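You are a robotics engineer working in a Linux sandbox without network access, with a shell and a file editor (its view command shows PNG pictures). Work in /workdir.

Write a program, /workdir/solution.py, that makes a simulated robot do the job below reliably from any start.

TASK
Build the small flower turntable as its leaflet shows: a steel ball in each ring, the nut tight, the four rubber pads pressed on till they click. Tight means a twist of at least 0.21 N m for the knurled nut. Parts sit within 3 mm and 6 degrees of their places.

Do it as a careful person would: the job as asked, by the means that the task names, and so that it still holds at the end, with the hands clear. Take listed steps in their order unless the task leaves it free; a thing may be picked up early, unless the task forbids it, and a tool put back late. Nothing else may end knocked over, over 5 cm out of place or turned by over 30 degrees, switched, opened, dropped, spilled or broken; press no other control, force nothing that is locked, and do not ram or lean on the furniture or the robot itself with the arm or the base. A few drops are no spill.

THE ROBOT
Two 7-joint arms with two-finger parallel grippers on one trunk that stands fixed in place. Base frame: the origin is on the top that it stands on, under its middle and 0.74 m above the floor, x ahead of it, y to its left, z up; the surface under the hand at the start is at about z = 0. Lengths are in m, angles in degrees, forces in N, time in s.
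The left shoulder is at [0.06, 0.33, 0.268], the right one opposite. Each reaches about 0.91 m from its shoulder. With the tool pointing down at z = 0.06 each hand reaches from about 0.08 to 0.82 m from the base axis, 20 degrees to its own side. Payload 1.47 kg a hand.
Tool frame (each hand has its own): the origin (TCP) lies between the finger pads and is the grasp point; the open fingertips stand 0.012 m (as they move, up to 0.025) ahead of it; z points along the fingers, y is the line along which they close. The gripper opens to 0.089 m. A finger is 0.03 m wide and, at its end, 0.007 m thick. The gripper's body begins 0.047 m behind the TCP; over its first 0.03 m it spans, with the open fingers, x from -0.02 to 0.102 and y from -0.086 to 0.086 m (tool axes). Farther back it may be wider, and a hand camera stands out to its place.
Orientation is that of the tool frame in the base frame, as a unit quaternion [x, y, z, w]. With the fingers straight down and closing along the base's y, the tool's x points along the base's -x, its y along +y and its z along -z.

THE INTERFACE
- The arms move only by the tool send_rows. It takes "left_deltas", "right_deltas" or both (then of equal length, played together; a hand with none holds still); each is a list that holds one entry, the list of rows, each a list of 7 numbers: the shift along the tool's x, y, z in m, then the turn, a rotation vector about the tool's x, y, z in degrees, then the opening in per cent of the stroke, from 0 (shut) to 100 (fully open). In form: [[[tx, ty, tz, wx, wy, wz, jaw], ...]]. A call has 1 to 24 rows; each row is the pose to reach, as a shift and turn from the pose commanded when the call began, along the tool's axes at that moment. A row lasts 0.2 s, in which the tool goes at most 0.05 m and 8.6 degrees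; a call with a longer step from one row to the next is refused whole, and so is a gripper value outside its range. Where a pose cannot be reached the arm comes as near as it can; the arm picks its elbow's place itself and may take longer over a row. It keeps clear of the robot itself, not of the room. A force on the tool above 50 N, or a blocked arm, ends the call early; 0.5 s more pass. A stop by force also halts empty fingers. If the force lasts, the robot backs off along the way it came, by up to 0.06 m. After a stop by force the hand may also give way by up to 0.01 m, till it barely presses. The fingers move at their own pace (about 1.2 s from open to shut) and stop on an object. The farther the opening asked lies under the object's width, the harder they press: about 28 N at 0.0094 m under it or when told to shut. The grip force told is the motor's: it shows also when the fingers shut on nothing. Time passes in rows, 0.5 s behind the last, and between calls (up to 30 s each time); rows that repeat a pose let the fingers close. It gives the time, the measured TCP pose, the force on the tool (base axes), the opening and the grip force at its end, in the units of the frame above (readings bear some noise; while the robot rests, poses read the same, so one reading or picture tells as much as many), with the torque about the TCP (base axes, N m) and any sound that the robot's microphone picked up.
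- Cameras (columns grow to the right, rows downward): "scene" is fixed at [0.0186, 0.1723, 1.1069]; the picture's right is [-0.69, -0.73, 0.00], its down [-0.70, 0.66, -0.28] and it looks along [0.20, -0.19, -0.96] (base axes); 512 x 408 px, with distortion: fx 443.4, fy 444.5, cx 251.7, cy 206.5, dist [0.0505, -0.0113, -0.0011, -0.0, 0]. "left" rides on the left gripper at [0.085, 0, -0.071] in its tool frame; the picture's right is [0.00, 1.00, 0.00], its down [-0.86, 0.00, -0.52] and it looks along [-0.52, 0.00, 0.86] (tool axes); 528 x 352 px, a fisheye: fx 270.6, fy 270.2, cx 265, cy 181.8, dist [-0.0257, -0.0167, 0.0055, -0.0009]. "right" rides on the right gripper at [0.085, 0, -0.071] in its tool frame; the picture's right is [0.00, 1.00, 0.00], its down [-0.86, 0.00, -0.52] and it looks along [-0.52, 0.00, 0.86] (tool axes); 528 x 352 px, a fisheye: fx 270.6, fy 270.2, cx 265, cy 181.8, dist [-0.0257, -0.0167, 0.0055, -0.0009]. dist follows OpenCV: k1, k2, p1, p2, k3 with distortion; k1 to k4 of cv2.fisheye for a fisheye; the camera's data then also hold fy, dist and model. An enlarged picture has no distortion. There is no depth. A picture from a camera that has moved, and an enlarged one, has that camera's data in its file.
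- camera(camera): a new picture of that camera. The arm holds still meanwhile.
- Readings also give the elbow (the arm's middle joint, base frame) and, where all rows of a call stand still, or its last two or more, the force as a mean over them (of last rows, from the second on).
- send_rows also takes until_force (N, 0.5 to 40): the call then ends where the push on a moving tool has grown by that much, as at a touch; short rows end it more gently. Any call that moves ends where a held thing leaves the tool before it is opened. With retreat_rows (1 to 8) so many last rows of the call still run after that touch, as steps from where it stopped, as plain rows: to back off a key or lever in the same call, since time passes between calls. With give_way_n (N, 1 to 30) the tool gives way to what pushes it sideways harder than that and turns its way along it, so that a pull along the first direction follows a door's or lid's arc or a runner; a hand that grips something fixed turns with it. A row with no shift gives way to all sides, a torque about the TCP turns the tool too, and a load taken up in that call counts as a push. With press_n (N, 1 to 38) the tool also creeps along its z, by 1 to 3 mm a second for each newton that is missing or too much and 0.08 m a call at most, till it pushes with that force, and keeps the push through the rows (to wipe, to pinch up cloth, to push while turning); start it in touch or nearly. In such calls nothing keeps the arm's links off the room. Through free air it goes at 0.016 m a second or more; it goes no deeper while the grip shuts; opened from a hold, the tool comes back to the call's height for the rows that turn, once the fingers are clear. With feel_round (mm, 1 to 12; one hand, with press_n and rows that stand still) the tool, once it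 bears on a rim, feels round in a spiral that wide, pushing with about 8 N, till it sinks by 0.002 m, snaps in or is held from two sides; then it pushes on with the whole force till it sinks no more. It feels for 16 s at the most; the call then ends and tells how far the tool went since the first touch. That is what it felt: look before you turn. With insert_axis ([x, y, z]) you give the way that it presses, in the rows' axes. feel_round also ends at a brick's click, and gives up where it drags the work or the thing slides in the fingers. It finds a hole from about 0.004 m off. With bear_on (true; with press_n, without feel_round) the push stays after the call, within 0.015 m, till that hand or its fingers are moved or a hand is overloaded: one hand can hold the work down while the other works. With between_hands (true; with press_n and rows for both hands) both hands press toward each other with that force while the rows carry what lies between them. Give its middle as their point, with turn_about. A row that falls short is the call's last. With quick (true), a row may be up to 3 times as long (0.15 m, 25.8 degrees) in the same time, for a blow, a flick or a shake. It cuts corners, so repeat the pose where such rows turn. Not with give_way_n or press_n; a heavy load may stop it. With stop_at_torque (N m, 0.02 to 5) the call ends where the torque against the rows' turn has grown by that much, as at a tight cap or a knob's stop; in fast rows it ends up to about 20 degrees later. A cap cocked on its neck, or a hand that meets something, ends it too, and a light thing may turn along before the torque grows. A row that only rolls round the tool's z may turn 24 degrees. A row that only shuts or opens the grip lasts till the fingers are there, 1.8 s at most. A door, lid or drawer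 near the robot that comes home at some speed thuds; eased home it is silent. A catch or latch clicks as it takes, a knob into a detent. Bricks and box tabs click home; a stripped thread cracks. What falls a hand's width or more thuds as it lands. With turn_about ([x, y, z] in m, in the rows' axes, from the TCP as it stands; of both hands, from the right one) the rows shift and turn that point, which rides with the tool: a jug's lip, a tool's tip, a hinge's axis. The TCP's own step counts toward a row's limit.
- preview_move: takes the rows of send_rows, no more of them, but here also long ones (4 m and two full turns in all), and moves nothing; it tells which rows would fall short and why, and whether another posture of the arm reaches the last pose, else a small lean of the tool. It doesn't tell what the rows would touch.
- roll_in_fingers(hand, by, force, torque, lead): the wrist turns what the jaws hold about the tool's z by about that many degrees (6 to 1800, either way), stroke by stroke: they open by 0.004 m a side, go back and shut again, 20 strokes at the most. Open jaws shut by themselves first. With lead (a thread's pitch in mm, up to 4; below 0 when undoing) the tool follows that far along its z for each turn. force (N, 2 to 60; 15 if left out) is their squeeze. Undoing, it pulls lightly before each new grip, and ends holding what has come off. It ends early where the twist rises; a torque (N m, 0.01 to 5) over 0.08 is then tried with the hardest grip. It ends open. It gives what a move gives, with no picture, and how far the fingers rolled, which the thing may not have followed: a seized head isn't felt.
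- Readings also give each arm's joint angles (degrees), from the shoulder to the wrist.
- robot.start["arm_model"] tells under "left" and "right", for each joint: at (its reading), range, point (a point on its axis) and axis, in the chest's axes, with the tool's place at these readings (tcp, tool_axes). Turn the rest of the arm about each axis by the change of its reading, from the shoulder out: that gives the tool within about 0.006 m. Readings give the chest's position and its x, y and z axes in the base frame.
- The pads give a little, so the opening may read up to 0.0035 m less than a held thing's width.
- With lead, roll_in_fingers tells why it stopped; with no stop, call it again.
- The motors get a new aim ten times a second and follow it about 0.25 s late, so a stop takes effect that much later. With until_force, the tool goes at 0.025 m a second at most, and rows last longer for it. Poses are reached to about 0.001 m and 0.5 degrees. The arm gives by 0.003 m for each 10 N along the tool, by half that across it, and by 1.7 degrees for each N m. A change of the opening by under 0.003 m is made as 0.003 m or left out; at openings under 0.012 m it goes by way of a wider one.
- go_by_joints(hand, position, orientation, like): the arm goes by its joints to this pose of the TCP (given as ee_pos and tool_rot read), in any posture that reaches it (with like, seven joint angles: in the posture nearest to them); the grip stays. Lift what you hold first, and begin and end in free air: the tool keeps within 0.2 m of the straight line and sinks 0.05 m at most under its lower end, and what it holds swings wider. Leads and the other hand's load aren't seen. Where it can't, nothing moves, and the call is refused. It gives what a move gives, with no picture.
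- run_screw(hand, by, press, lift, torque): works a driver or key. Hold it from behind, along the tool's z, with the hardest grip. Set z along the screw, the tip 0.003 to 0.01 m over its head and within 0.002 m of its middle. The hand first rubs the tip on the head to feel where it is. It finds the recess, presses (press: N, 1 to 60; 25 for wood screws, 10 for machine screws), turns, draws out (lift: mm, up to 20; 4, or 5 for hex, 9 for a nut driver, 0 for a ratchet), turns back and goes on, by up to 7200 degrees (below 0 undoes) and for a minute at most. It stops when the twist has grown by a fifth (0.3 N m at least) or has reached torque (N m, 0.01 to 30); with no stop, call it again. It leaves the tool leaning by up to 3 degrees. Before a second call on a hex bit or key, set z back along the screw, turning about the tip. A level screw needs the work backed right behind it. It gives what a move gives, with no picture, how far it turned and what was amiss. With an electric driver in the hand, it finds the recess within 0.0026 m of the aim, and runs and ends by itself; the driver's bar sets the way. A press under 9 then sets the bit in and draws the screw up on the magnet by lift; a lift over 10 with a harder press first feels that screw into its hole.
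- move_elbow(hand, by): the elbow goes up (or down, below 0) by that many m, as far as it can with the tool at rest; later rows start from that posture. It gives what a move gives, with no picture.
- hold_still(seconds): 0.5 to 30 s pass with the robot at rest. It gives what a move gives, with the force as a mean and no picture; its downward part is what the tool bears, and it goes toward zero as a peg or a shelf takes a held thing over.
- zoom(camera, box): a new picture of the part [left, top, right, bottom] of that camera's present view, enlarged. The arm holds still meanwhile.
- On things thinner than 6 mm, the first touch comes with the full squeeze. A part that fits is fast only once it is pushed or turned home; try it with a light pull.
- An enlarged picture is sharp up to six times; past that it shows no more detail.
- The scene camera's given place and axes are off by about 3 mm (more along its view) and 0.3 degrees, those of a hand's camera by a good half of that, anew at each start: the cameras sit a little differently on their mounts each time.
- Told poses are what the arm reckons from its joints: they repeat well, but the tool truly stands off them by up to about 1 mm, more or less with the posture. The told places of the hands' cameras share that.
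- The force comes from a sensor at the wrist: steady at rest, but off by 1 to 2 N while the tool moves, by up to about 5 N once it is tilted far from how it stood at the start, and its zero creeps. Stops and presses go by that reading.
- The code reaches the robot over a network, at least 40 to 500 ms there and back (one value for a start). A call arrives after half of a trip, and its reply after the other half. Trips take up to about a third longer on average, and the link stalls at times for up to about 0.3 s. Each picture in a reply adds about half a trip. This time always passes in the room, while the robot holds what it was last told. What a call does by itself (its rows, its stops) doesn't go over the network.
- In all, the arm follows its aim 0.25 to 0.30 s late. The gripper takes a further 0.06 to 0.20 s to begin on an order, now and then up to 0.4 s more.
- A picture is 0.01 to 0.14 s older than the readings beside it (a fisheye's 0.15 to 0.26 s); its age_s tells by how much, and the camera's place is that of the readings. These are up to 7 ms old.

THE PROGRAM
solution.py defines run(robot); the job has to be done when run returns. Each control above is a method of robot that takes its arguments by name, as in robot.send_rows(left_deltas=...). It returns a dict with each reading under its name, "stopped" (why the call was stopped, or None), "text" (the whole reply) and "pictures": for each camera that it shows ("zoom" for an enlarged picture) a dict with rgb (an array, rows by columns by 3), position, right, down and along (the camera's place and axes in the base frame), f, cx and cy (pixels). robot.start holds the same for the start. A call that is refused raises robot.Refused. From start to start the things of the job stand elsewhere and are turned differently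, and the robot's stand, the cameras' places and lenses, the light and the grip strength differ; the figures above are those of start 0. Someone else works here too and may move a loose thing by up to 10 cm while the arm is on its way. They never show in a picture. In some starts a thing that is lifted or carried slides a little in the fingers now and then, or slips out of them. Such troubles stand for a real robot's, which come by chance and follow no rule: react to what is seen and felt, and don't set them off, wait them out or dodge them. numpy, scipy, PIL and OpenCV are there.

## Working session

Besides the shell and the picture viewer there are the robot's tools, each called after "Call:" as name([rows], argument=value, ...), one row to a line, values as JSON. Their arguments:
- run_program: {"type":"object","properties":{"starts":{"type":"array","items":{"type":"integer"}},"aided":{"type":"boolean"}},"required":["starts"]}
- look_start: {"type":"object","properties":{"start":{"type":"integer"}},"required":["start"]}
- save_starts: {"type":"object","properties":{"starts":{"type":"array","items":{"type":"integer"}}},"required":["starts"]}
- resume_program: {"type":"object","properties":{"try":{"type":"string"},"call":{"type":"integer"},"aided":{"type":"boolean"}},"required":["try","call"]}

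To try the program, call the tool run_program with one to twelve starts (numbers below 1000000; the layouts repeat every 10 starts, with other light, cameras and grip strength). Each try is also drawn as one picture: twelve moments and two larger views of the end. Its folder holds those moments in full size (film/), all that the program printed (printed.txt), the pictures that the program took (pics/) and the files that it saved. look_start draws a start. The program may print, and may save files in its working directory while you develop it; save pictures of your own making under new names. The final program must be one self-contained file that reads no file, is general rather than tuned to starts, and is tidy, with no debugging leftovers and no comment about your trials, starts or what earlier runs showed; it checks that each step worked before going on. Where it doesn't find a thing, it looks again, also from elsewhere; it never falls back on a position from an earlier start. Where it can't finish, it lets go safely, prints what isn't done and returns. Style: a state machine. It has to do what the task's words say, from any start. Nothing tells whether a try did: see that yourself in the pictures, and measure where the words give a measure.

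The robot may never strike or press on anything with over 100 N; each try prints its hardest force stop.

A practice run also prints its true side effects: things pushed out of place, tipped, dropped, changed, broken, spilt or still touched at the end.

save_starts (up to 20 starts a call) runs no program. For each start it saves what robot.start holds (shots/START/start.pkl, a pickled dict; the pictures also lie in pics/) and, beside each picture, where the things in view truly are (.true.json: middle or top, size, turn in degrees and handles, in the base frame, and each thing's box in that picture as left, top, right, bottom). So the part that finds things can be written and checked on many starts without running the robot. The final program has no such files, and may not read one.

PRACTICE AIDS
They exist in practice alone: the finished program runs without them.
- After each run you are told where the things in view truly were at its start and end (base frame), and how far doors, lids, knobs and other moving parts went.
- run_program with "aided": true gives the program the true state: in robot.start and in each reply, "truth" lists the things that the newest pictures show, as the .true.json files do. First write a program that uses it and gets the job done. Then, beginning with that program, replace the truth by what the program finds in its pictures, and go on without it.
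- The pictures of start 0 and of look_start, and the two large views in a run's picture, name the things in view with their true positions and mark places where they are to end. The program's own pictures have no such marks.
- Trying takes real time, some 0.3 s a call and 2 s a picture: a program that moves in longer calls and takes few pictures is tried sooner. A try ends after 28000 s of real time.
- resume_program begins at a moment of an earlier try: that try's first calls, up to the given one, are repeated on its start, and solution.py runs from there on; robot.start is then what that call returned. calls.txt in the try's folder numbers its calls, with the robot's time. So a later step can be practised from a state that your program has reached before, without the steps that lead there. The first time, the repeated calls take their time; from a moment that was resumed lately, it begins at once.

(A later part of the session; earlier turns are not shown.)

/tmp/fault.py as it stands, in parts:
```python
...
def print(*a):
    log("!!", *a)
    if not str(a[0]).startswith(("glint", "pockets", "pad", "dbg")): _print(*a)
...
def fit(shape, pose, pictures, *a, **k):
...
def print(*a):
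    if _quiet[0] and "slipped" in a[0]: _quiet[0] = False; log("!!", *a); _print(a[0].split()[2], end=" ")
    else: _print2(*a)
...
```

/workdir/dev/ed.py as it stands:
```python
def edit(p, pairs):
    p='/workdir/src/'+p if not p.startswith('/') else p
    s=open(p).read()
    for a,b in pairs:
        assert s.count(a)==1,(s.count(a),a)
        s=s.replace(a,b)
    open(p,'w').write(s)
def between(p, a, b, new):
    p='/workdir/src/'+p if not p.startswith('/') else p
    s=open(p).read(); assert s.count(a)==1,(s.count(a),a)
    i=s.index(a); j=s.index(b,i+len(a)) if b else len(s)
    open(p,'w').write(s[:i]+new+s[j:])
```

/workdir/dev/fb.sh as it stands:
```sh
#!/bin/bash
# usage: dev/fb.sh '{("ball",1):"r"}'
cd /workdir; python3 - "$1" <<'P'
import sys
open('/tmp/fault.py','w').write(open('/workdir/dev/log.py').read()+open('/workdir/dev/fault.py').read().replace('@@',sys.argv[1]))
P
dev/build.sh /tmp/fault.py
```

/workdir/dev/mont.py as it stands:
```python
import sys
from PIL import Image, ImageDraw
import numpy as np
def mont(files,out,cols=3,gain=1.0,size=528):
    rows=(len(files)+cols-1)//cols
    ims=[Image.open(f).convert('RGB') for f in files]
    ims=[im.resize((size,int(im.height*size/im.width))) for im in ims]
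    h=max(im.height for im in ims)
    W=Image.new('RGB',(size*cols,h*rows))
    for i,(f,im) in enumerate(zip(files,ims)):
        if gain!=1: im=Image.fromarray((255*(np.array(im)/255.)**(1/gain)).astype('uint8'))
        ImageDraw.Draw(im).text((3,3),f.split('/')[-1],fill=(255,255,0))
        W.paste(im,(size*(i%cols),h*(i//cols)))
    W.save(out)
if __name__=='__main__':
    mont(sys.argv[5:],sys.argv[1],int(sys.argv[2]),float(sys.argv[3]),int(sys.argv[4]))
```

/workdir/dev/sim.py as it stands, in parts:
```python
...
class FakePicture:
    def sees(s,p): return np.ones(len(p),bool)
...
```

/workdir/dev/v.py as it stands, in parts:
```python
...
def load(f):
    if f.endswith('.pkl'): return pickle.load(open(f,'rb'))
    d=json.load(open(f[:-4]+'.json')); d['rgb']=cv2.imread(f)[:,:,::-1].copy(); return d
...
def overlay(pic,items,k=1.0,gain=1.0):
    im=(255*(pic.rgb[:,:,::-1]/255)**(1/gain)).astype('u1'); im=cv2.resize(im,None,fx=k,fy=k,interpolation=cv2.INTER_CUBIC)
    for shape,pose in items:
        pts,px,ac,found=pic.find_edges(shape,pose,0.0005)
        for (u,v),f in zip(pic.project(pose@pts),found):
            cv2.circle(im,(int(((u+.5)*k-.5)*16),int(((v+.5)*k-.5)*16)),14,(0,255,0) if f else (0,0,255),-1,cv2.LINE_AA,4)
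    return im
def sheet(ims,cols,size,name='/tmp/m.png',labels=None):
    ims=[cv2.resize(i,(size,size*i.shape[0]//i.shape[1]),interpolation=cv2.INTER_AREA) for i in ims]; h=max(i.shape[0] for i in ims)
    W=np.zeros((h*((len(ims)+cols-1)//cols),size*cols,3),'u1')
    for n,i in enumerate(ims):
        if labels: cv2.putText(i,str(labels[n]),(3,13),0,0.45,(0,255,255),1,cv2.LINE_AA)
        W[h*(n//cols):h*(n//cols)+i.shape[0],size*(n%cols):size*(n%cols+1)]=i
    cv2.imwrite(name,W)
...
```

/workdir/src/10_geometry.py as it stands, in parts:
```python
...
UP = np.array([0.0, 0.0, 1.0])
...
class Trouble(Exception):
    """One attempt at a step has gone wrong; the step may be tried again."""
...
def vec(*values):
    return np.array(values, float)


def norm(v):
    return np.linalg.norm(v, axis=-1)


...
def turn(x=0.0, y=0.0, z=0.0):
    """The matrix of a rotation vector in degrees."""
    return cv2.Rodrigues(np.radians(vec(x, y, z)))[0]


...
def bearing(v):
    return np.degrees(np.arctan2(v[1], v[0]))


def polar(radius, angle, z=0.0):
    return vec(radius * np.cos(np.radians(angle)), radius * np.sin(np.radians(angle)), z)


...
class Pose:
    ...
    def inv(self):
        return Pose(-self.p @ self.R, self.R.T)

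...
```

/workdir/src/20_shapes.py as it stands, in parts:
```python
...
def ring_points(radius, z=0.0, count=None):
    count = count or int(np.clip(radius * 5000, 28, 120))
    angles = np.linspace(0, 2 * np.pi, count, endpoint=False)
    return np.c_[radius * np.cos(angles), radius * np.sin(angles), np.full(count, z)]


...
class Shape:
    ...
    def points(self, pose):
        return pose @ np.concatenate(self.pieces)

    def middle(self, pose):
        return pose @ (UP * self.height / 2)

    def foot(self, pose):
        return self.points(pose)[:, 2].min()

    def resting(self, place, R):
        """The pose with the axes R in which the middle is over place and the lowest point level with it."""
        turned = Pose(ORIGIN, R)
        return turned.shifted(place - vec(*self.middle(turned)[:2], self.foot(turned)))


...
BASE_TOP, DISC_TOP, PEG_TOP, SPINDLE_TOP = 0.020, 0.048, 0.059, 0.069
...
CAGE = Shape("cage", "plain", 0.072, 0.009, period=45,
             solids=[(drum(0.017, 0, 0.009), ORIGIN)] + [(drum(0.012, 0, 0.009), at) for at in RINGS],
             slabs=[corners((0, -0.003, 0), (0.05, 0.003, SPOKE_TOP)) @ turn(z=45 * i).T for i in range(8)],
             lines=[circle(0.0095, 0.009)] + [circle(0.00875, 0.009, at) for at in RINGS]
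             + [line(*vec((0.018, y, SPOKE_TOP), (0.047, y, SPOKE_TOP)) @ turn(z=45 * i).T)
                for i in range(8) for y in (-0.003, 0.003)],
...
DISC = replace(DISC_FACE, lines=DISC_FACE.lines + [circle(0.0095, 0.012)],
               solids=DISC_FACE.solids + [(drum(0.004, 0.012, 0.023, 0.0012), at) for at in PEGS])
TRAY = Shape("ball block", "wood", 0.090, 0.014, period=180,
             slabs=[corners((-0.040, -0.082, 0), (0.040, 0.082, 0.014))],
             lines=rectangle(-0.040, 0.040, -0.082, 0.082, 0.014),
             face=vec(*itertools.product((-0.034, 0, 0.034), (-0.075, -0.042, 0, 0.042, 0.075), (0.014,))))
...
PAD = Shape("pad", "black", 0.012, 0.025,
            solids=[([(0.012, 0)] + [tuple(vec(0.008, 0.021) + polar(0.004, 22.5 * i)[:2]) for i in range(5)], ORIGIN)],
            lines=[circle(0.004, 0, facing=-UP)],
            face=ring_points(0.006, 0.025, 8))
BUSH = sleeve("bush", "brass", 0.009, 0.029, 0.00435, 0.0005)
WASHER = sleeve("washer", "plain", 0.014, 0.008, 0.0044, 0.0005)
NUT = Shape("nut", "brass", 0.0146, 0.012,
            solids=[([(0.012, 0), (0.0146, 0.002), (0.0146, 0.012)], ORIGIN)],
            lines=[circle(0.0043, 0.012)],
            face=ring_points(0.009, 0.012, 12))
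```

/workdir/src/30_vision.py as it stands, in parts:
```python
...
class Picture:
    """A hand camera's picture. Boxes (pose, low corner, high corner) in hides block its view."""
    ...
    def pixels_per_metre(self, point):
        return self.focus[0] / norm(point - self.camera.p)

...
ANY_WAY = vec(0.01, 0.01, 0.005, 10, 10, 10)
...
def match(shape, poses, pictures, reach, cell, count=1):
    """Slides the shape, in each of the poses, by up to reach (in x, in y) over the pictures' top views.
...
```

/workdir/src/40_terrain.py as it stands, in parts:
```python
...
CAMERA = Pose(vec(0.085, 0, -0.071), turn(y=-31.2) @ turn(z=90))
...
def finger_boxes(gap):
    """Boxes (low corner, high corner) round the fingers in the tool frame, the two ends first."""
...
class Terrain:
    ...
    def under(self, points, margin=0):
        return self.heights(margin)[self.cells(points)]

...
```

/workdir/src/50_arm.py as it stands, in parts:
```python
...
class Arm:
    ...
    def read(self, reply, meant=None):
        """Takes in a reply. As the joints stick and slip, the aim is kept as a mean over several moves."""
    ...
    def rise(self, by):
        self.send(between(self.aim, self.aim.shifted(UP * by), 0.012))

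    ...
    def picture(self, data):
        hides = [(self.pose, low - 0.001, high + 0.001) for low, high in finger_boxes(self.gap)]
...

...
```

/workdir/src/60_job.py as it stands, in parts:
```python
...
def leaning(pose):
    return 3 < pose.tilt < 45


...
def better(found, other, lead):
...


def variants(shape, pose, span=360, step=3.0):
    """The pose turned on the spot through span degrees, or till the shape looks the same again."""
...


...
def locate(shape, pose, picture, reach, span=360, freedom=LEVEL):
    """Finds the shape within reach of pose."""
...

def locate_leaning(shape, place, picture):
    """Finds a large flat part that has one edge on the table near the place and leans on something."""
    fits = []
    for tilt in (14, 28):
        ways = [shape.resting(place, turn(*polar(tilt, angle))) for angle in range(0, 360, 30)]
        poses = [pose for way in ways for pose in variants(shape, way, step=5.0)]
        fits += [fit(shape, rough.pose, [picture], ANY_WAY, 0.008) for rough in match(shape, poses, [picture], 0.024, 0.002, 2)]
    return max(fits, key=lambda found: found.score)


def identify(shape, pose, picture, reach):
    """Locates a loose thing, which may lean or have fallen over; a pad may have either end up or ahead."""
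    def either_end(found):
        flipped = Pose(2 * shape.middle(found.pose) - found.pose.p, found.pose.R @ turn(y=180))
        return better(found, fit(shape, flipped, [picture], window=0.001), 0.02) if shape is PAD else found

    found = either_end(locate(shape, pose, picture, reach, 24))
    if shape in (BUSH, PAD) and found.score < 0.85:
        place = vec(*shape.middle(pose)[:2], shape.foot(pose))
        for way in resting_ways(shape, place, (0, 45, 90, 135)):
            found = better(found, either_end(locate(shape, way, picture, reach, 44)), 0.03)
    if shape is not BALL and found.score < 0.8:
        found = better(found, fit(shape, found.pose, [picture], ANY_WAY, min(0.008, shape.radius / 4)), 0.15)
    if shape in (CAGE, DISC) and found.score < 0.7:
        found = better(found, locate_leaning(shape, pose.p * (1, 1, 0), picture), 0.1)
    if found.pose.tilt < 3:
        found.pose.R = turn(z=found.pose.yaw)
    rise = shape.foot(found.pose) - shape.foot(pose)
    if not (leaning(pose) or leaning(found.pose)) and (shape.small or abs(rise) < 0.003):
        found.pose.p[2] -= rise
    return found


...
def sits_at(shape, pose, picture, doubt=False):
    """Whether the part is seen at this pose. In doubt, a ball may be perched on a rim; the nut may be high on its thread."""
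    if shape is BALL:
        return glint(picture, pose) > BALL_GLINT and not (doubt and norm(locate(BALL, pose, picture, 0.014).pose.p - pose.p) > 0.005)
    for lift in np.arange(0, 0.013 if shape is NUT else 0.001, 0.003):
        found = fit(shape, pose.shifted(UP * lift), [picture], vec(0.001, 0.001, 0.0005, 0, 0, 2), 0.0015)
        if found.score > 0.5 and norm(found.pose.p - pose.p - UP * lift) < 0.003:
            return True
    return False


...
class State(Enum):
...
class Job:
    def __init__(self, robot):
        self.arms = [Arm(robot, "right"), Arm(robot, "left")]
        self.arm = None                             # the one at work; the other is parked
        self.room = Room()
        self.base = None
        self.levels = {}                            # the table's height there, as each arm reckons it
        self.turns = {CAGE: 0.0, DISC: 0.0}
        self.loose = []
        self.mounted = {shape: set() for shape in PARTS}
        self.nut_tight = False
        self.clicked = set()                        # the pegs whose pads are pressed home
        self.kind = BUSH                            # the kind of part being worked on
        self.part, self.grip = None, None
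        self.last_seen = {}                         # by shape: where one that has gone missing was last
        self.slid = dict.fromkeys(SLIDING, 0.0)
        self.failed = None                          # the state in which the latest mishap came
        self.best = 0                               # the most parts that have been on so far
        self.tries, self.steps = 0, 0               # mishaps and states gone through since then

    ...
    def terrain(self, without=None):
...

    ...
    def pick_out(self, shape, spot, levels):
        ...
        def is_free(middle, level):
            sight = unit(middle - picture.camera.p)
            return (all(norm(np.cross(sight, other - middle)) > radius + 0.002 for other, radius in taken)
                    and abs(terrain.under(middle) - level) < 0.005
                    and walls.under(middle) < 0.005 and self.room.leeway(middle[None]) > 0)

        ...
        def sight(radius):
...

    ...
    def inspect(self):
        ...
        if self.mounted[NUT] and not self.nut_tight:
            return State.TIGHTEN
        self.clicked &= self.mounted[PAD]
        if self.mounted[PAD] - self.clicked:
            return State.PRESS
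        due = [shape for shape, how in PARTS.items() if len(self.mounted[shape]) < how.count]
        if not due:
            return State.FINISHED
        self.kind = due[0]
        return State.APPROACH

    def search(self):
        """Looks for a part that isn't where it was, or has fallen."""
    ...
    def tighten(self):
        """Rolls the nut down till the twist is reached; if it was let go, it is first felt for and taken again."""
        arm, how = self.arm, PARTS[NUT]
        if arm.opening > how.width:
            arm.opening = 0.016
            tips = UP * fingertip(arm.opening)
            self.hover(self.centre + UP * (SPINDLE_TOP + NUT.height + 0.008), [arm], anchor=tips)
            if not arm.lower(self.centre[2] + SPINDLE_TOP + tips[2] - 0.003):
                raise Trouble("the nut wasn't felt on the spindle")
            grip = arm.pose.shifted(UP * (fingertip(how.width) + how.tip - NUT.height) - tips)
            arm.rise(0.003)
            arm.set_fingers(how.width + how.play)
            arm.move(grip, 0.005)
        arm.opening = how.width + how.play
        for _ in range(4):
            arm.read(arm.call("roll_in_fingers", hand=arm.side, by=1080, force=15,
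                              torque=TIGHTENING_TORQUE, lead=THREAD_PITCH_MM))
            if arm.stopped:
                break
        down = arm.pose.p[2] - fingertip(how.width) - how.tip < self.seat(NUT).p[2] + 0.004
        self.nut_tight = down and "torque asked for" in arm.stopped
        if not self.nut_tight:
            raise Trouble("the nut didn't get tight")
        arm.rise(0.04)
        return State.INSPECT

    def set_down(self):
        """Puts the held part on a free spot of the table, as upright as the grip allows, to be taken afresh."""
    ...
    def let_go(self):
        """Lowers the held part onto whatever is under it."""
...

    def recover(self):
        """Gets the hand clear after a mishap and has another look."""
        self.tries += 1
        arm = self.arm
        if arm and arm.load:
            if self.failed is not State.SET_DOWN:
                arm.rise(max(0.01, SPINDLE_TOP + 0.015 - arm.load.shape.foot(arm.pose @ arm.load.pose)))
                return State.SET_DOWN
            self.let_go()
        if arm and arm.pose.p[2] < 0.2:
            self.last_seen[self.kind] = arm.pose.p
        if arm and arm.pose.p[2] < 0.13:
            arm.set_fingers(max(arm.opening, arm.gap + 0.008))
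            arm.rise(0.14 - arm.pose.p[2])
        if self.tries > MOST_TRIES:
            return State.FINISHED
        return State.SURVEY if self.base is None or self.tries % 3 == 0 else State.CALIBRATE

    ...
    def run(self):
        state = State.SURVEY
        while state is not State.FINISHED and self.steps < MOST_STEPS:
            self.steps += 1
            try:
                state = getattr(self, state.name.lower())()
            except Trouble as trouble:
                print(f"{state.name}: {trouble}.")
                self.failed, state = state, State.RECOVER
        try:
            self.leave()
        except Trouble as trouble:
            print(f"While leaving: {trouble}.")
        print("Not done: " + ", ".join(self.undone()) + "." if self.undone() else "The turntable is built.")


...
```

```bash
cd /workdir; python3 - <<'E'
exec(open('dev/ed.py').read())
between('60_job.py','def locate_leaning','def identify','''def locate_leaning(shape, place, picture):
    """Finds a flat part that has one edge on the ground near the place and leans on something."""
    reach, cell = (0.008, 0.0007) if shape.small else (0.024, 0.002)
    fits = []
    for tilt in (14, 28):
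        ways = [shape.resting(place, turn(*polar(tilt, angle))) for angle in range(0, 360, 30)]
        poses = [pose for way in ways for pose in variants(shape, way, step=5.0)]
        fits += [fit(shape, rough.pose, [picture], ANY_WAY, reach / 3) for rough in match(shape, poses, [picture], reach, cell, 2)]
    return max(fits, key=lambda found: found.score)


''')
edit('60_job.py',[
("""    if shape in (CAGE, DISC) and found.score < 0.7:
        found = better(found, locate_leaning(shape, pose.p * (1, 1, 0), picture), 0.1)
""","""    if shape in (CAGE, DISC, WASHER, NUT) and found.score < 0.7:
        found = better(found, locate_leaning(shape, place if shape.small else place * (1, 1, 0), picture), 0.1)
"""),
("""    found = either_end(locate(shape, pose, picture, reach, 24))
    if shape in (BUSH, PAD) and found.score < 0.85:
        place = vec(*shape.middle(pose)[:2], shape.foot(pose))
""","""    place = vec(*shape.middle(pose)[:2], shape.foot(pose))
    found = either_end(locate(shape, pose, picture, reach, 24))
    if shape in (BUSH, PAD) and found.score < 0.85:
"""),
("""        if found.score > 0.5 and norm(found.pose.p - pose.p - UP * lift) < 0.003:""",
"""        if found.score > (0.62 if shape is NUT else 0.5) and norm(found.pose.p - pose.p - UP * lift) < 0.003:"""),
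("""            raise Trouble("the nut didn't get tight")
""","""            raise Trouble("the nut didn't get tight")
        self.kind = PAD
"""),
("""                    and abs(terrain.under(middle) - level) < 0.005
""","""                    and abs(np.median(terrain.under(middle + ring_points(0.7 * shape.radius))) - level) < 0.005
"""),
("""        self.kind = due[0]
        return State.APPROACH
""","""        self.kind = due[0]
        self.loose = [thing for thing in self.loose if thing.shape in due or thing.shape is TRAY]
        return State.APPROACH
"""),
("""        if arm and arm.load:
            if self.failed is not State.SET_DOWN:
                arm.rise(max(0.01, SPINDLE_TOP + 0.015 - arm.load.shape.foot(arm.pose @ arm.load.pose)))
                return State.SET_DOWN
            self.let_go()
""","""        if arm and arm.load:
            with suppress(Trouble):
                arm.rise(max(0.01, SPINDLE_TOP + 0.015 - arm.load.shape.foot(arm.pose @ arm.load.pose)))
                self.set_down()
        if arm and arm.load:
            self.let_go()
"""),
("""        self.failed = None                          # the state in which the latest mishap came
""",""),
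("""                self.failed, state = state, State.RECOVER""","""                state = State.RECOVER"""),
])
E
ls runs/038_start23/pics | tail -24 | tr '\n' ' '; ls runs/038_start28/pics | grep -c zoom
```

```text
546_zoom.json 546_zoom.png 549_zoom.json 549_zoom.png 551_zoom.json 551_zoom.png 554_zoom.json 554_zoom.png 557_zoom.json 557_zoom.png 560_zoom.json 560_zoom.png 563_zoom.json 563_zoom.png 566_zoom.json 566_zoom.png 569_zoom.json 569_zoom.png 572_zoom.json 572_zoom.png 575_zoom.json 575_zoom.png 577_zoom.json 577_zoom.png 416
```

```bash
cd /workdir; cat > /tmp/t1.py <<'E'
exec(open('dev/v.py').read())
fs=sorted(glob.glob('runs/038_start23/pics/*_zoom.png'))[-40:]
ims=[];lab=[]
for f in fs:
    d=load(f); p=Picture(d); tool=p.camera@CAMERA.inv()
    p.hides=[(tool,lo-0.001,hi+0.001) for lo,hi in finger_boxes(0.089)]; p.table=vec(-0.6,0.05)
    g=Pose(vec(0.2515,0.043,0.048))
    if not p.sees(NUT.points(g)).all() or p.pixels_per_metre(g.p)<2500: continue
    t=time.time(); r=identify(NUT,g,p,0.006)
    print(f[-12:],round(r.score,2),NUT.middle(r.pose),round(r.pose.tilt),round(bearing(r.pose.R[:,2])),round(time.time()-t,1),round(p.pixels_per_metre(g.p)))
    ims.append(overlay(p,[(NUT,r.pose)])); lab.append(f[-12:])
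sheet(ims[:4],4,400,labels=lab)
E
python3 /tmp/t1.py
```

```text
427_zoom.png 0.83 [0.2525 0.035  0.0315] 10 85 0.3 3832
429_zoom.png 0.93 [0.2543 0.0299 0.054 ] 0 0 0.3 8223
446_zoom.png 0.7 [0.2535 0.041  0.0381] 19 168 0.7 3770
448_zoom.png 0.88 [0.2538 0.035  0.054 ] 0 0 0.3 8153
456_zoom.png 0.47 [0.2523 0.0368 0.0629] 9 -80 0.7 6524
505_zoom.png 0.46 [0.2607 0.046  0.0712] 31 -141 0.6 3894
526_zoom.png 0.78 [0.249  0.0443 0.0568] 22 -70 0.7 3817
528_zoom.png 0.79 [0.2487 0.0437 0.0556] 23 -69 0.7 7316
532_zoom.png 0.74 [0.249  0.0442 0.0574] 22 -73 0.6 3702
534_zoom.png 0.79 [0.249  0.0437 0.0556] 23 -69 0.7 7283
```

View /tmp/m.png

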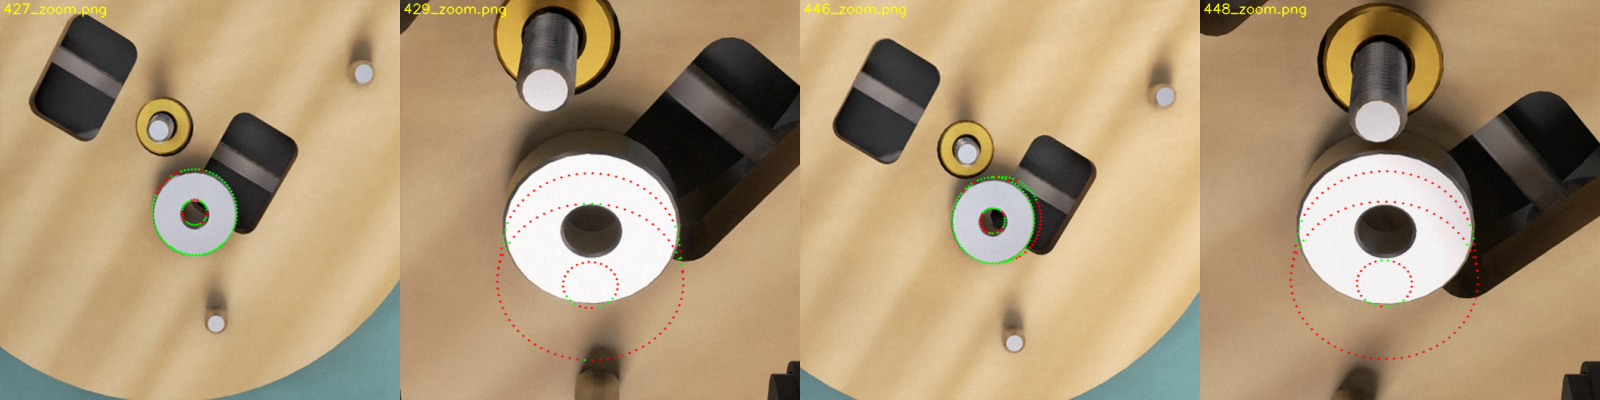

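```bash
cd /workdir; python3 - <<'E'
exec(open('dev/ed.py').read())
edit('60_job.py',[
("""    if not (leaning(pose) or leaning(found.pose)) and (shape.small or abs(rise) < 0.003):
        found.pose.p[2] -= rise
""","""    sight = found.pose.p - picture.camera.p if leaning(found.pose) or abs(rise) > 0.002 else UP
    if shape.small or abs(rise) < 0.003 and not (leaning(pose) or leaning(found.pose)):
        found.pose.p -= sight * rise / sight[2]
"""),
])
E
python3 /tmp/t1.py; sed -n 1,200p dev/sim.py | head -60; dev/fb.sh '{"washer":(2,0.3),"nut":(4,0.3),"stop":"pad"}'
```

```text
427_zoom.png 0.83 [0.2529 0.0383 0.056 ] 10 85 0.3 3832
429_zoom.png 0.93 [0.2529 0.0389 0.054 ] 0 0 0.3 8223
446_zoom.png 0.7 [0.2523 0.0434 0.0576] 19 168 0.6 3770
448_zoom.png 0.88 [0.251  0.0433 0.054 ] 0 0 0.3 8153
456_zoom.png 0.47 [0.2542 0.0313 0.0558] 9 -80 0.6 6524
505_zoom.png 0.46 [0.2608 0.0447 0.0593] 31 -141 0.7 3894
526_zoom.png 0.78 [0.249  0.0444 0.0581] 22 -70 0.6 3817
528_zoom.png 0.79 [0.2488 0.0449 0.0582] 23 -69 0.7 7316
532_zoom.png 0.74 [0.2491 0.0443 0.0581] 22 -73 0.7 3702
534_zoom.png 0.79 [0.2491 0.0449 0.0582] 23 -69 0.7 7283
# kinematic harness: tests planning only.  usage: sim.py first last [mode]
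exec(open('/workdir/dev/v.py').read())
import traceback, collections
SURVEYS={}
for f in sorted(glob.glob('/workdir/runs/*/survey[23][0-9].pkl')):
    SURVEYS[int(f.split('start')[1].split('/')[0])%10]=f
SHAPES={s.name:s for s in (BUSH,CAGE,DISC,TRAY,NUT,WASHER,PAD,BALL)}
class Robot:
    class Refused(Exception): pass
    def __init__(s,layout): s.start=load(f'/workdir/shots/{17 if layout==7 else layout}/start.pkl')
def reply(arm,pose,q,gap,stopped=None,heard=None):
    k=arm.side
    return {k+'_ee_pos':pose.p.tolist(),k+'_tool_rot':Rotation.from_matrix(pose.R).as_quat().tolist(),k+'_finger_gap':gap,k+'_joint angles':q.tolist(),'stopped':stopped,'heard':heard}
def fake_call(arm,control,**k):
    job=arm.job; J=arm.joints; gap=arm.opening
    if arm.load: gap=arm.load_width
    elif sys._getframe(3).f_code.co_name=='close_on': gap=sys._getframe(3).f_locals['width']
    job.stat['calls']+=1
    if control=='hold_still': return {}
    if control=='go_by_joints':
        q=vec(*k['like']); return reply(arm,Pose(vec(*k['position']),Rotation.from_quat(k['orientation']).as_matrix()),q,gap)
    if control=='roll_in_fingers':
        return reply(arm,arm.pose.shifted(-UP*0.007),arm.angles,0.042,'torque asked for')
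    rows=k[arm.side+'_deltas'][0]; q=arm.angles; pose=arm.aim; assert 0<len(rows)<=24,len(rows)
    poses=[arm.aim@Pose(vec(*r[:3]),turn(*r[3:6])) for r in rows]
    for a,b in zip([pose]+poses,poses): assert norm(a.p-b.p)<=0.05 and norm(turn_vector(b.R@a.R.T))<=8.6
    stopped=None
    if 'until_force' in k and poses[-1].p[2]<pose.p[2]-0.002:
        f=sys._getframe(3)
        if f.f_code.co_name=='lower': f=f.f_back
        name=f.f_code.co_name
        back={'calibrate':0.005,'insert':0.003,'press':0.004 if k['until_force']<5 else 0.018,'set_down':0.008}.get(name)
        if name=='pick' and f.f_locals['drop'] is not None: back=0.004
        if back: poses=between(pose,poses[-1].shifted(UP*back),0.005); stopped='touch'
    lim=J.limits; J.limits=lim+np.outer((7,7,7,1.5,7,7,5),(-1,1))
    for p in poses:
        n=J.solve(p,q)
        if n is None: job.notes.append(f'IK {arm.side} {sys._getframe(3).f_code.co_name} {p.p} {q.round()}'); stopped='blocked'; break
        q,pose=n,p
        job.stat['out']=max(job.stat['out'],J.outreach(q)-J.elbow_room)
    J.limits=lim
    return reply(arm,pose,q,gap,stopped,'snap')
Arm.call=fake_call
class FakePicture:
    def sees(s,p): return np.ones(len(p),bool)
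Arm.look=lambda *a: FakePicture()
def fit(shape,pose,*a,**k): return Fit(Pose(pose.p.copy(),pose.R),1.0,Pose(ORIGIN))
locate=identify=fit
def sits_at(shape,pose,pic,doubt=False):
    job=CUR[0]
    if shape is BALL and pose.p[2]<0.015: return not any(norm(pose.p-job.tray_pose()@POCKETS[i])<0.01 for i in job.taken)
    return any(norm(job.seat(shape,i).p-pose.p)<0.002 for i in job.mounted[shape])
CUR=[None]
class SimJob(Job):
    def __init__(s,layout,seed,mode):
        Job.__init__(s,Robot(layout)); s.notes=[]; s.stat=collections.Counter(out=-1); s.taken=set(); CUR[0]=s
        for a in s.arms: a.job=s
        s.layout,s.rng,s.mode=layout,np.random.default_rng(seed),mode
    def tray_pose(s): return next(t.pose for t in s.loose if t.shape is TRAY)
    def forget(s,thing):
1887 solution.py
```

Call:
run_program(starts=[23,28,21,24])

```text
start 23: the program ran to its end; ended at 1199 s after 564 calls; force stops 0; side effects: none; picture: runs/039_start23/film.png
truly, at the start (base frame, m): green spindle base middle [0.244, 0.066, 0.035], turned -98.0 degrees; brass bush middle [0.389, -0.062, 0.015], turned -69.0 degrees; ball cage middle [0.159, -0.139, 0.005], turned -82.0 degrees; steel ball middle [0.209, -0.354, 0.019], turned -61.0 degrees; steel ball middle [0.245, -0.334, 0.019], turned -61.0 degrees; steel ball middle [0.282, -0.313, 0.019], turned -61.0 degrees; steel ball middle [0.319, -0.293, 0.019], turned -61.0 degrees; steel ball middle [0.229, -0.391, 0.019], turned -61.0 degrees; steel ball middle [0.266, -0.371, 0.019], turned -61.0 degrees; steel ball middle [0.302, -0.35, 0.019], turned -61.0 degrees; steel ball middle [0.339, -0.33, 0.019], turned -61.0 degrees; plywood disc middle [0.234, 0.31, 0.012], turned -85.0 degrees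; thick washer middle [0.329, -0.2, 0.004], turned -79.0 degrees; knurled nut middle [0.383, -0.193, 0.006], turned -65.0 degrees; rubber pad middle [0.454, 0.203, 0.013], turned -66.0 degrees; rubber pad middle [0.379, 0.225, 0.013], turned -126.0 degrees
truly, at the end (base frame, m): green spindle base middle [0.243, 0.065, 0.035], turned -98.0 degrees; brass bush middle [0.243, 0.065, 0.034], turned -27.0 degrees; ball cage middle [0.243, 0.066, 0.025], turned -76.0 degrees; plywood disc middle [0.243, 0.065, 0.047], turned -122.0 degrees; thick washer middle [0.243, 0.066, 0.053], turned -34.0 degrees; knurled nut middle [0.243, 0.065, 0.063], turned -62.0 degrees; rubber pad middle [0.228, 0.129, 0.061], turned -95.0 degrees; rubber pad middle [0.307, 0.079, 0.061], turned -155.0 degrees; rubber pad middle [0.178, 0.05, 0.062], turned -75.0 degrees; rubber pad middle [0.257, 0.0, 0.061], turned -121.0 degrees; potted bay middle [0.294, -0.547, 0.253], turned 0.0 degrees; bay pot middle [0.3, -0.558, 0.138], turned 0.0 degrees
washer washer nut nut nut nut STOP: reached
The turntable is built.

start 28: the program ran to its end; ended at 1395 s after 695 calls; force stops 0; side effects: none; picture: runs/039_start28/film.png
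truly, at the start (base frame, m): green spindle base middle [0.24, 0.13, 0.035], turned -93.0 degrees; brass bush middle [0.428, -0.002, 0.015], turned -87.0 degrees; ball cage middle [0.228, -0.09, 0.005], turned -86.0 degrees; steel ball middle [0.254, -0.252, 0.019], turned -74.0 degrees; steel ball middle [0.294, -0.24, 0.019], turned -74.0 degrees; steel ball middle [0.334, -0.229, 0.019], turned -74.0 degrees; steel ball middle [0.374, -0.217, 0.019], turned -74.0 degrees; steel ball middle [0.265, -0.293, 0.019], turned -74.0 degrees; steel ball middle [0.306, -0.281, 0.019], turned -74.0 degrees; steel ball middle [0.346, -0.269, 0.019], turned -74.0 degrees; steel ball middle [0.386, -0.257, 0.019], turned -74.0 degrees; plywood disc middle [0.28, 0.356, 0.012], turned -93.0 degrees; thick washer middle [0.347, -0.052, 0.004], turned -115.0 degrees; knurled nut middle [0.41, -0.131, 0.006], turned -94.0 degrees; rubber pad middle [0.389, 0.207, 0.013], turned -98.0 degrees; rubber pad middle [0.428, 0.328, 0.013], turned -76.0 degrees
truly, at the end (base frame, m): green spindle base middle [0.239, 0.129, 0.035], turned -93.0 degrees; brass bush middle [0.239, 0.13, 0.034], turned -46.0 degrees; ball cage middle [0.239, 0.13, 0.025], turned -72.0 degrees; plywood disc middle [0.238, 0.13, 0.047], turned -69.0 degrees; thick washer middle [0.238, 0.129, 0.053], turned 24.0 degrees; knurled nut middle [0.239, 0.129, 0.063], turned -103.0 degrees; rubber pad middle [0.178, 0.157, 0.061], turned -144.0 degrees; rubber pad middle [0.298, 0.103, 0.062], turned -135.0 degrees; rubber pad middle [0.211, 0.07, 0.061], turned -167.0 degrees; rubber pad middle [0.265, 0.19, 0.061], turned -114.0 degrees; potted bay middle [0.294, -0.497, 0.253], turned 0.0 degrees;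 bay pot middle [0.3, -0.508, 0.138], turned 0.0 degrees
washer washer nut nut nut The nut isn't where it was; looking for it.
The nut isn't where it was; looking for it.
The nut isn't where it was; looking for it.
The nut isn't where it was; looking for it.
The nut isn't where it was; looking for it.
The nut isn't where it was; looking for it.
The nut isn't where it was; looking for it.
The nut isn't where it was; looking for it.
The nut isn't where it was; looking for it.
The nut isn't where it was; looking for it.
The nut isn't where it was; looking for it.
The nut isn't where it was; looking for it.
The nut isn't where it was; looking for it.
The nut isn't where it was; looking for it.
The nut isn't where it was; looking for it.
The nut isn't where it was; looking for it.
The nut isn't where it was; looking for it.
The nut isn't where it was; looking for it.
The nut isn't where it was; looking for it.
The nut isn't where it was; looking for it.
The nut isn't where it was; looking for it.
The nut isn't where it was; looking for it.
nut STOP: reached
The turntable is built.

start 21: the program ran to its end; ended at 1174 s after 697 calls; force stops 0; side effects: none; picture: runs/039_start21/film.png
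truly, at the start (base frame, m): green spindle base middle [0.243, 0.013, 0.035], turned -86.0 degrees; brass bush middle [0.4, -0.14, 0.015], turned -107.0 degrees; ball cage middle [0.204, -0.203, 0.005], turned -87.0 degrees; steel ball middle [0.243, -0.326, 0.019], turned -118.0 degrees; steel ball middle [0.281, -0.346, 0.019], turned -118.0 degrees; steel ball middle [0.318, -0.365, 0.019], turned -118.0 degrees; steel ball middle [0.355, -0.384, 0.019], turned -118.0 degrees; steel ball middle [0.224, -0.363, 0.019], turned -118.0 degrees; steel ball middle [0.261, -0.383, 0.019], turned -118.0 degrees; steel ball middle [0.298, -0.402, 0.019], turned -118.0 degrees; steel ball middle [0.336, -0.422, 0.019], turned -118.0 degrees; plywood disc middle [0.23, 0.264, 0.012], turned -93.0 degrees; thick washer middle [0.329, -0.164, 0.004], turned -106.0 degrees; knurled nut middle [0.437, -0.228, 0.006], turned -65.0 degrees; rubber pad middle [0.385, 0.173, 0.013], turned -68.0 degrees; rubber pad middle [0.402, 0.236, 0.013], turned -91.0 degrees
truly, at the end (base frame, m): green spindle base middle [0.243, 0.013, 0.035], turned -86.0 degrees; ball cage middle [0.243, 0.014, 0.025], turned -71.0 degrees; plywood disc middle [0.243, 0.012, 0.047], turned -114.0 degrees; thick washer middle [0.243, 0.013, 0.053], turned -79.0 degrees; knurled nut middle [0.271, -0.003, 0.04], turned 68.0 degrees; rubber pad middle [0.385, 0.173, 0.013], turned -68.0 degrees; rubber pad middle [0.402, 0.236, 0.013], turned -91.0 degrees; rubber pad middle [0.362, 0.309, 0.013], turned -81.0 degrees; rubber pad middle [0.406, 0.346, 0.013], turned -101.0 degrees; potted bay middle [0.294, -0.597, 0.253], turned 0.0 degrees
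washer The washer isn't where it was; looking for it.
The washer isn't where it was; looking for it.
The washer isn't where it was; looking for it.
The washer isn't where it was; looking for it.
washer nut nut nut nut SEARCH: the nut is nowhere to be seen.
PICK: the fingers didn't close on the nut.
PICK: the fingers didn't close on the nut.
SEARCH: the nut is nowhere to be seen.
SEARCH: the nut is nowhere to be seen.
Not done: nut (1 to go), pad (4 to go), tightening the nut, pressing the pads home.

start 24: the program ran to its end; ended at 1274 s after 601 calls; force stops 0; side effects: none; picture: runs/039_start24/film.png
truly, at the start (base frame, m): green spindle base middle [0.372, -0.048, 0.035], turned -85.0 degrees; brass bush middle [0.415, -0.186, 0.015], turned -83.0 degrees; ball cage middle [0.31, -0.25, 0.005], turned -90.0 degrees; steel ball middle [0.184, -0.368, 0.019], turned -93.0 degrees; steel ball middle [0.226, -0.37, 0.019], turned -93.0 degrees; steel ball middle [0.268, -0.372, 0.019], turned -93.0 degrees; steel ball middle [0.31, -0.374, 0.019], turned -93.0 degrees; steel ball middle [0.182, -0.41, 0.019], turned -93.0 degrees; steel ball middle [0.224, -0.412, 0.019], turned -93.0 degrees; steel ball middle [0.266, -0.414, 0.019], turned -93.0 degrees; steel ball middle [0.308, -0.416, 0.019], turned -93.0 degrees; plywood disc middle [0.268, 0.209, 0.012], turned -85.0 degrees; thick washer middle [0.445, -0.231, 0.004], turned -74.0 degrees; knurled nut middle [0.45, -0.287, 0.006], turned -112.0 degrees; rubber pad middle [0.423, 0.135, 0.013], turned -79.0 degrees; rubber pad middle [0.415, 0.199, 0.013], turned -103.0 degrees
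truly, at the end (base frame, m): green spindle base middle [0.372, -0.048, 0.035], turned -85.0 degrees; ball cage middle [0.372, -0.048, 0.025], turned -65.0 degrees; plywood disc middle [0.371, -0.047, 0.047], turned -115.0 degrees; thick washer middle [0.371, -0.047, 0.053], turned -51.0 degrees; knurled nut middle [0.372, -0.048, 0.063], turned -57.0 degrees; rubber pad middle [0.349, 0.015, 0.061], turned -80.0 degrees; rubber pad middle [0.433, -0.025, 0.061], turned -144.0 degrees; rubber pad middle [0.393, -0.109, 0.062], turned -92.0 degrees; rubber pad middle [0.309, -0.07, 0.061], turned -106.0 degrees; potted bay middle [0.344, -0.647, 0.253], turned 0.0 degrees
washer washer nut nut nut nut The nut isn't where it was; looking for it.
MOUNT: the nut slipped out of the fingers.
STOP: reached
The turntable is built.
```

```bash
cd /workdir; f=runs/039_start28/log.txt; l=$(grep -n "isn't where" $f | head -1 | cut -d: -f1); sed -n "$((l-28)),$((l+26))p" $f | cut -c1-125 | sed -E 's/ F=.*//'; f=runs/039_start21/log.txt; l=$(grep -n "isn't where" $f | head -1 | cut -d: -f1); sed -n "$((l-22)),$((l))p" $f | cut -c1-125 | sed -E 's/ F=.*//'
```

```text
   658.9 r send_ n=3  p=[264.4  95.7 140.5] gap=27.3
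== calibrate nut t=658.9
== inspect nut t=658.9
   660.6 r send_ n=5  p=[240.  131.3 161.5] gap=27.3
    fit#106 disc score 0.96 at [239.34 131.39  36.63] moved [-0.86 -0.11 -0.35] yaw -253.2 tilt 0.0
    fit#107 nut score 0.38 at [239.52 131.18  57.6 ] moved [ 0.18 -0.21 -0.39] yaw 0.0 tilt 0.0
    fit#108 nut score 0.23 at [239.95 130.95  61.29] moved [ 0.61 -0.44  0.31] yaw 0.0 tilt 0.0
    fit#109 nut score 0.26 at [239.77 132.16  64.11] moved [0.43 0.77 0.13] yaw 0.0 tilt 0.0
    fit#110 nut score 0.22 at [239.51 130.89  66.89] moved [ 0.18 -0.51 -0.09] yaw 0.0 tilt 0.0
    fit#111 nut score 0.21 at [239.32 132.    69.85] moved [-0.02  0.61 -0.13] yaw 0.0 tilt 0.0
== approach nut t=660.6
== search nut t=660.6
   665.5 r send_ n=17  p=[ 329.4 -220.1  400.4] gap=27.3
   666.9 r go_by n=0  p=[259.4  51.4 352.4] gap=27.3
   668.6 r send_ n=1  p=[259.9  51.9 352.9] gap=88.7
    fit#112 nut score 0.72 at [308.37  37.87   0.91] moved [-0.23  0.07  0.91] yaw 0.0 tilt 0.0
    fit#113 nut score 0.85 at [310.55  35.68  -0.39] moved [ 2.18 -2.19 -1.3 ] yaw 0.0 tilt 13.4
== approach nut t=668.6
   673.0 r send_ n=12  p=[309.4  38.7  85.4] gap=42.5
    fit#114 nut score 0.33 at [307.19  37.5    0.72] moved [-0.49  1.03  0.72] yaw 0.0 tilt 0.0
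    fit#115 nut score 0.17 at [309.59  34.04   0.51] moved [-0.18  0.36  0.51] yaw 0.0 tilt 0.0
    fit#116 nut score 0.11 at [297.89  33.49  -0.19] moved [-0.68 -0.88 -0.19] yaw 0.0 tilt 0.0
    fit#117 nut score 0.33 at [307.2   37.48   0.68] moved [-1.18 -0.39  0.68] yaw 0.0 tilt 0.0
    fit#118 nut score 0.33 at [307.03  38.1    1.58] moved [-0.16  0.59  0.87] yaw 0.0 tilt 0.9
    fit#119 nut score 0.34 at [310.31  31.82  -8.29] moved [  3.37  -5.91 -11.18] yaw 0.1 tilt 14.8
    fit#120 nut score 0.34 at [307.03  38.11   1.61] moved [-1.39 -1.16 -1.3 ] yaw 0.1 tilt 1.0
    fit#121 nut score 0.26 at [306.27  40.74   9.  ] moved [-1.41  3.9   3.38] yaw 0.9 tilt 22.8
    fit#122 nut score 0.40 at [312.22  29.14 -11.98] moved [  6.29  -9.45 -17.6 ] yaw -1.0 tilt 24.6
!! The nut isn't where it was; looking for it.
== approach nut t=673.0
== search nut t=673.0
   678.0 r send_ n=16  p=[ 331.1 -219.6  400.2] gap=42.5
   679.6 r go_by n=0  p=[319.7  52.1 352.5] gap=42.5
   681.3 r send_ n=1  p=[320.   51.8 352.6] gap=88.7
    fit#123 nut score 0.74 at [308.32  37.75   0.66] moved [-0.05  0.58  0.66] yaw 0.0 tilt 0.0
    fit#124 nut score 0.88 at [308.88  35.46  -0.35] moved [ 0.56 -2.3  -1.01] yaw 0.0 tilt 10.5
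== approach nut t=681.3
   685.7 r send_ n=12  p=[308.1  38.1  84.7] gap=41.8
    fit#125 nut score 0.31 at [308.05  37.41   1.08] moved [-0.27  1.05  1.08] yaw 0.0 tilt 0.0
    fit#126 nut score 0.15 at [310.61  33.8    0.73] moved [-0.5   0.24  0.73] yaw 0.0 tilt 0.0
    fit#127 nut score 0.10 at [298.05  33.23   0.14] moved [-0.47 -1.03  0.14] yaw 0.0 tilt 0.0
    fit#128 nut score 0.31 at [308.05  37.41   1.07] moved [-0.27 -0.35  1.07] yaw 0.0 tilt 0.0
    fit#129 nut score 0.33 at [307.66  38.33   2.5 ] moved [-0.39  0.92  1.42] yaw 0.0 tilt 0.8
    fit#130 nut score 0.32 at [310.17  33.61  -4.99] moved [ 1.88 -4.   -7.89] yaw 0.3 tilt 14.7
    fit#131 nut score 0.33 at [307.66  38.3    2.46] moved [ 2.17  2.5  -0.44] yaw 0.0 tilt 0.7
    fit#132 nut score 0.27 at [306.98  40.44   9.51] moved [-1.35  3.72  3.89] yaw 0.7 tilt 23.6
    fit#133 nut score 0.34 at [309.93  34.67  -3.11] moved [ 4.75 -3.09 -8.73] yaw -1.7 tilt 18.8
!! The nut isn't where it was; looking for it.
== approach nut t=685.7
== search nut t=685.7
   690.6 r send_ n=16  p=[ 330. -220.  401.] gap=41.8
   692.2 r go_by n=0  p=[289.7  51.8 353. ] gap=41.8
   693.9 r send_ n=1  p=[289.9  51.4 352.9] gap=88.7
    fit#134 nut score 0.77 at [308.26  37.7    0.75] moved [-0.06 -0.06  0.75] yaw 0.0 tilt 0.0
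    fit#135 nut score 0.83 at [308.85  36.68  -0.12] moved [ 0.59 -1.02 -0.87] yaw 0.0 tilt 5.0
== inspect washer t=536.2
   537.9 r send_ n=5  p=[243.8  12.6 161.2] gap=25.2
    fit#73 disc score 1.00 at [243.74  12.17  36.43] moved [-0.33 -0.64 -0.22] yaw 60.7 tilt 0.0
    fit#74 washer score 0.27 at [243.49  12.83  49.61] moved [-0.25  0.66 -0.05] yaw 0.0 tilt 0.0
== approach washer t=537.9
== search washer t=537.9
   541.7 r send_ n=13  p=[ 330.  -220.3  400. ] gap=25.2
   543.1 r go_by n=0  p=[260.1 -68.5 353. ] gap=25.2
   545.0 r send_ n=1  p=[259.9 -68.3 352.7] gap=88.8
    fit#75 washer score 0.72 at [295.89 -92.17  -0.16] moved [-0.01  0.53 -0.16] yaw 0.0 tilt 0.0
    fit#76 washer score 0.73 at [296.11 -93.39  -6.21] moved [ 0.22 -1.23 -6.04] yaw 0.0 tilt 3.6
== approach washer t=545.0
   549.1 r send_ n=12  p=[296.4 -91.4  85.9] gap=39.6
    fit#77 washer score 0.33 at [296.46 -90.89  -0.31] moved [-0.14  0.58 -0.31] yaw 0.0 tilt 0.0
    fit#78 washer score 0.33 at [296.45 -90.89  -0.31] moved [ 2.66 -0.12 -0.31] yaw 0.0 tilt 0.0
    fit#79 washer score 0.12 at [294.21 -99.39   0.35] moved [-0.28  0.48  0.35] yaw 0.0 tilt 0.0
    fit#80 washer score 0.33 at [296.46 -90.89  -0.31] moved [ 0.56  1.28 -0.31] yaw 0.0 tilt 0.0
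    fit#81 washer score 0.36 at [296.63 -91.22  -0.89] moved [ 0.18 -0.33 -0.58] yaw 0.0 tilt 1.0
    fit#82 washer score 0.36 at [296.4  -90.86  -0.25] moved [ 1.47 -1.5  -3.52] yaw -0.1 tilt 1.3
    fit#83 washer score 0.34 at [296.35 -90.73  -0.07] moved [ 2.29 -2.06 -3.34] yaw 0.0 tilt 0.3
    fit#84 washer score 0.35 at [296.46 -90.95  -0.42] moved [ 1.73 -2.06 -6.74] yaw -0.1 tilt 0.9
    fit#85 washer score 0.36 at [296.73 -91.48  -1.3 ] moved [ 2.02 -3.52 -7.64] yaw 0.2 tilt 3.3
!! The washer isn't where it was; looking for it.
```

```bash
cd /workdir; python3 dev/mont.py /tmp/m.png 4 1.2 350 runs/039_start28/f112_nut.jpg runs/039_start28/f114_nut.jpg runs/039_start21/f075_washer.jpg runs/039_start21/f077_washer.jpg
```

```text
(no output)
```

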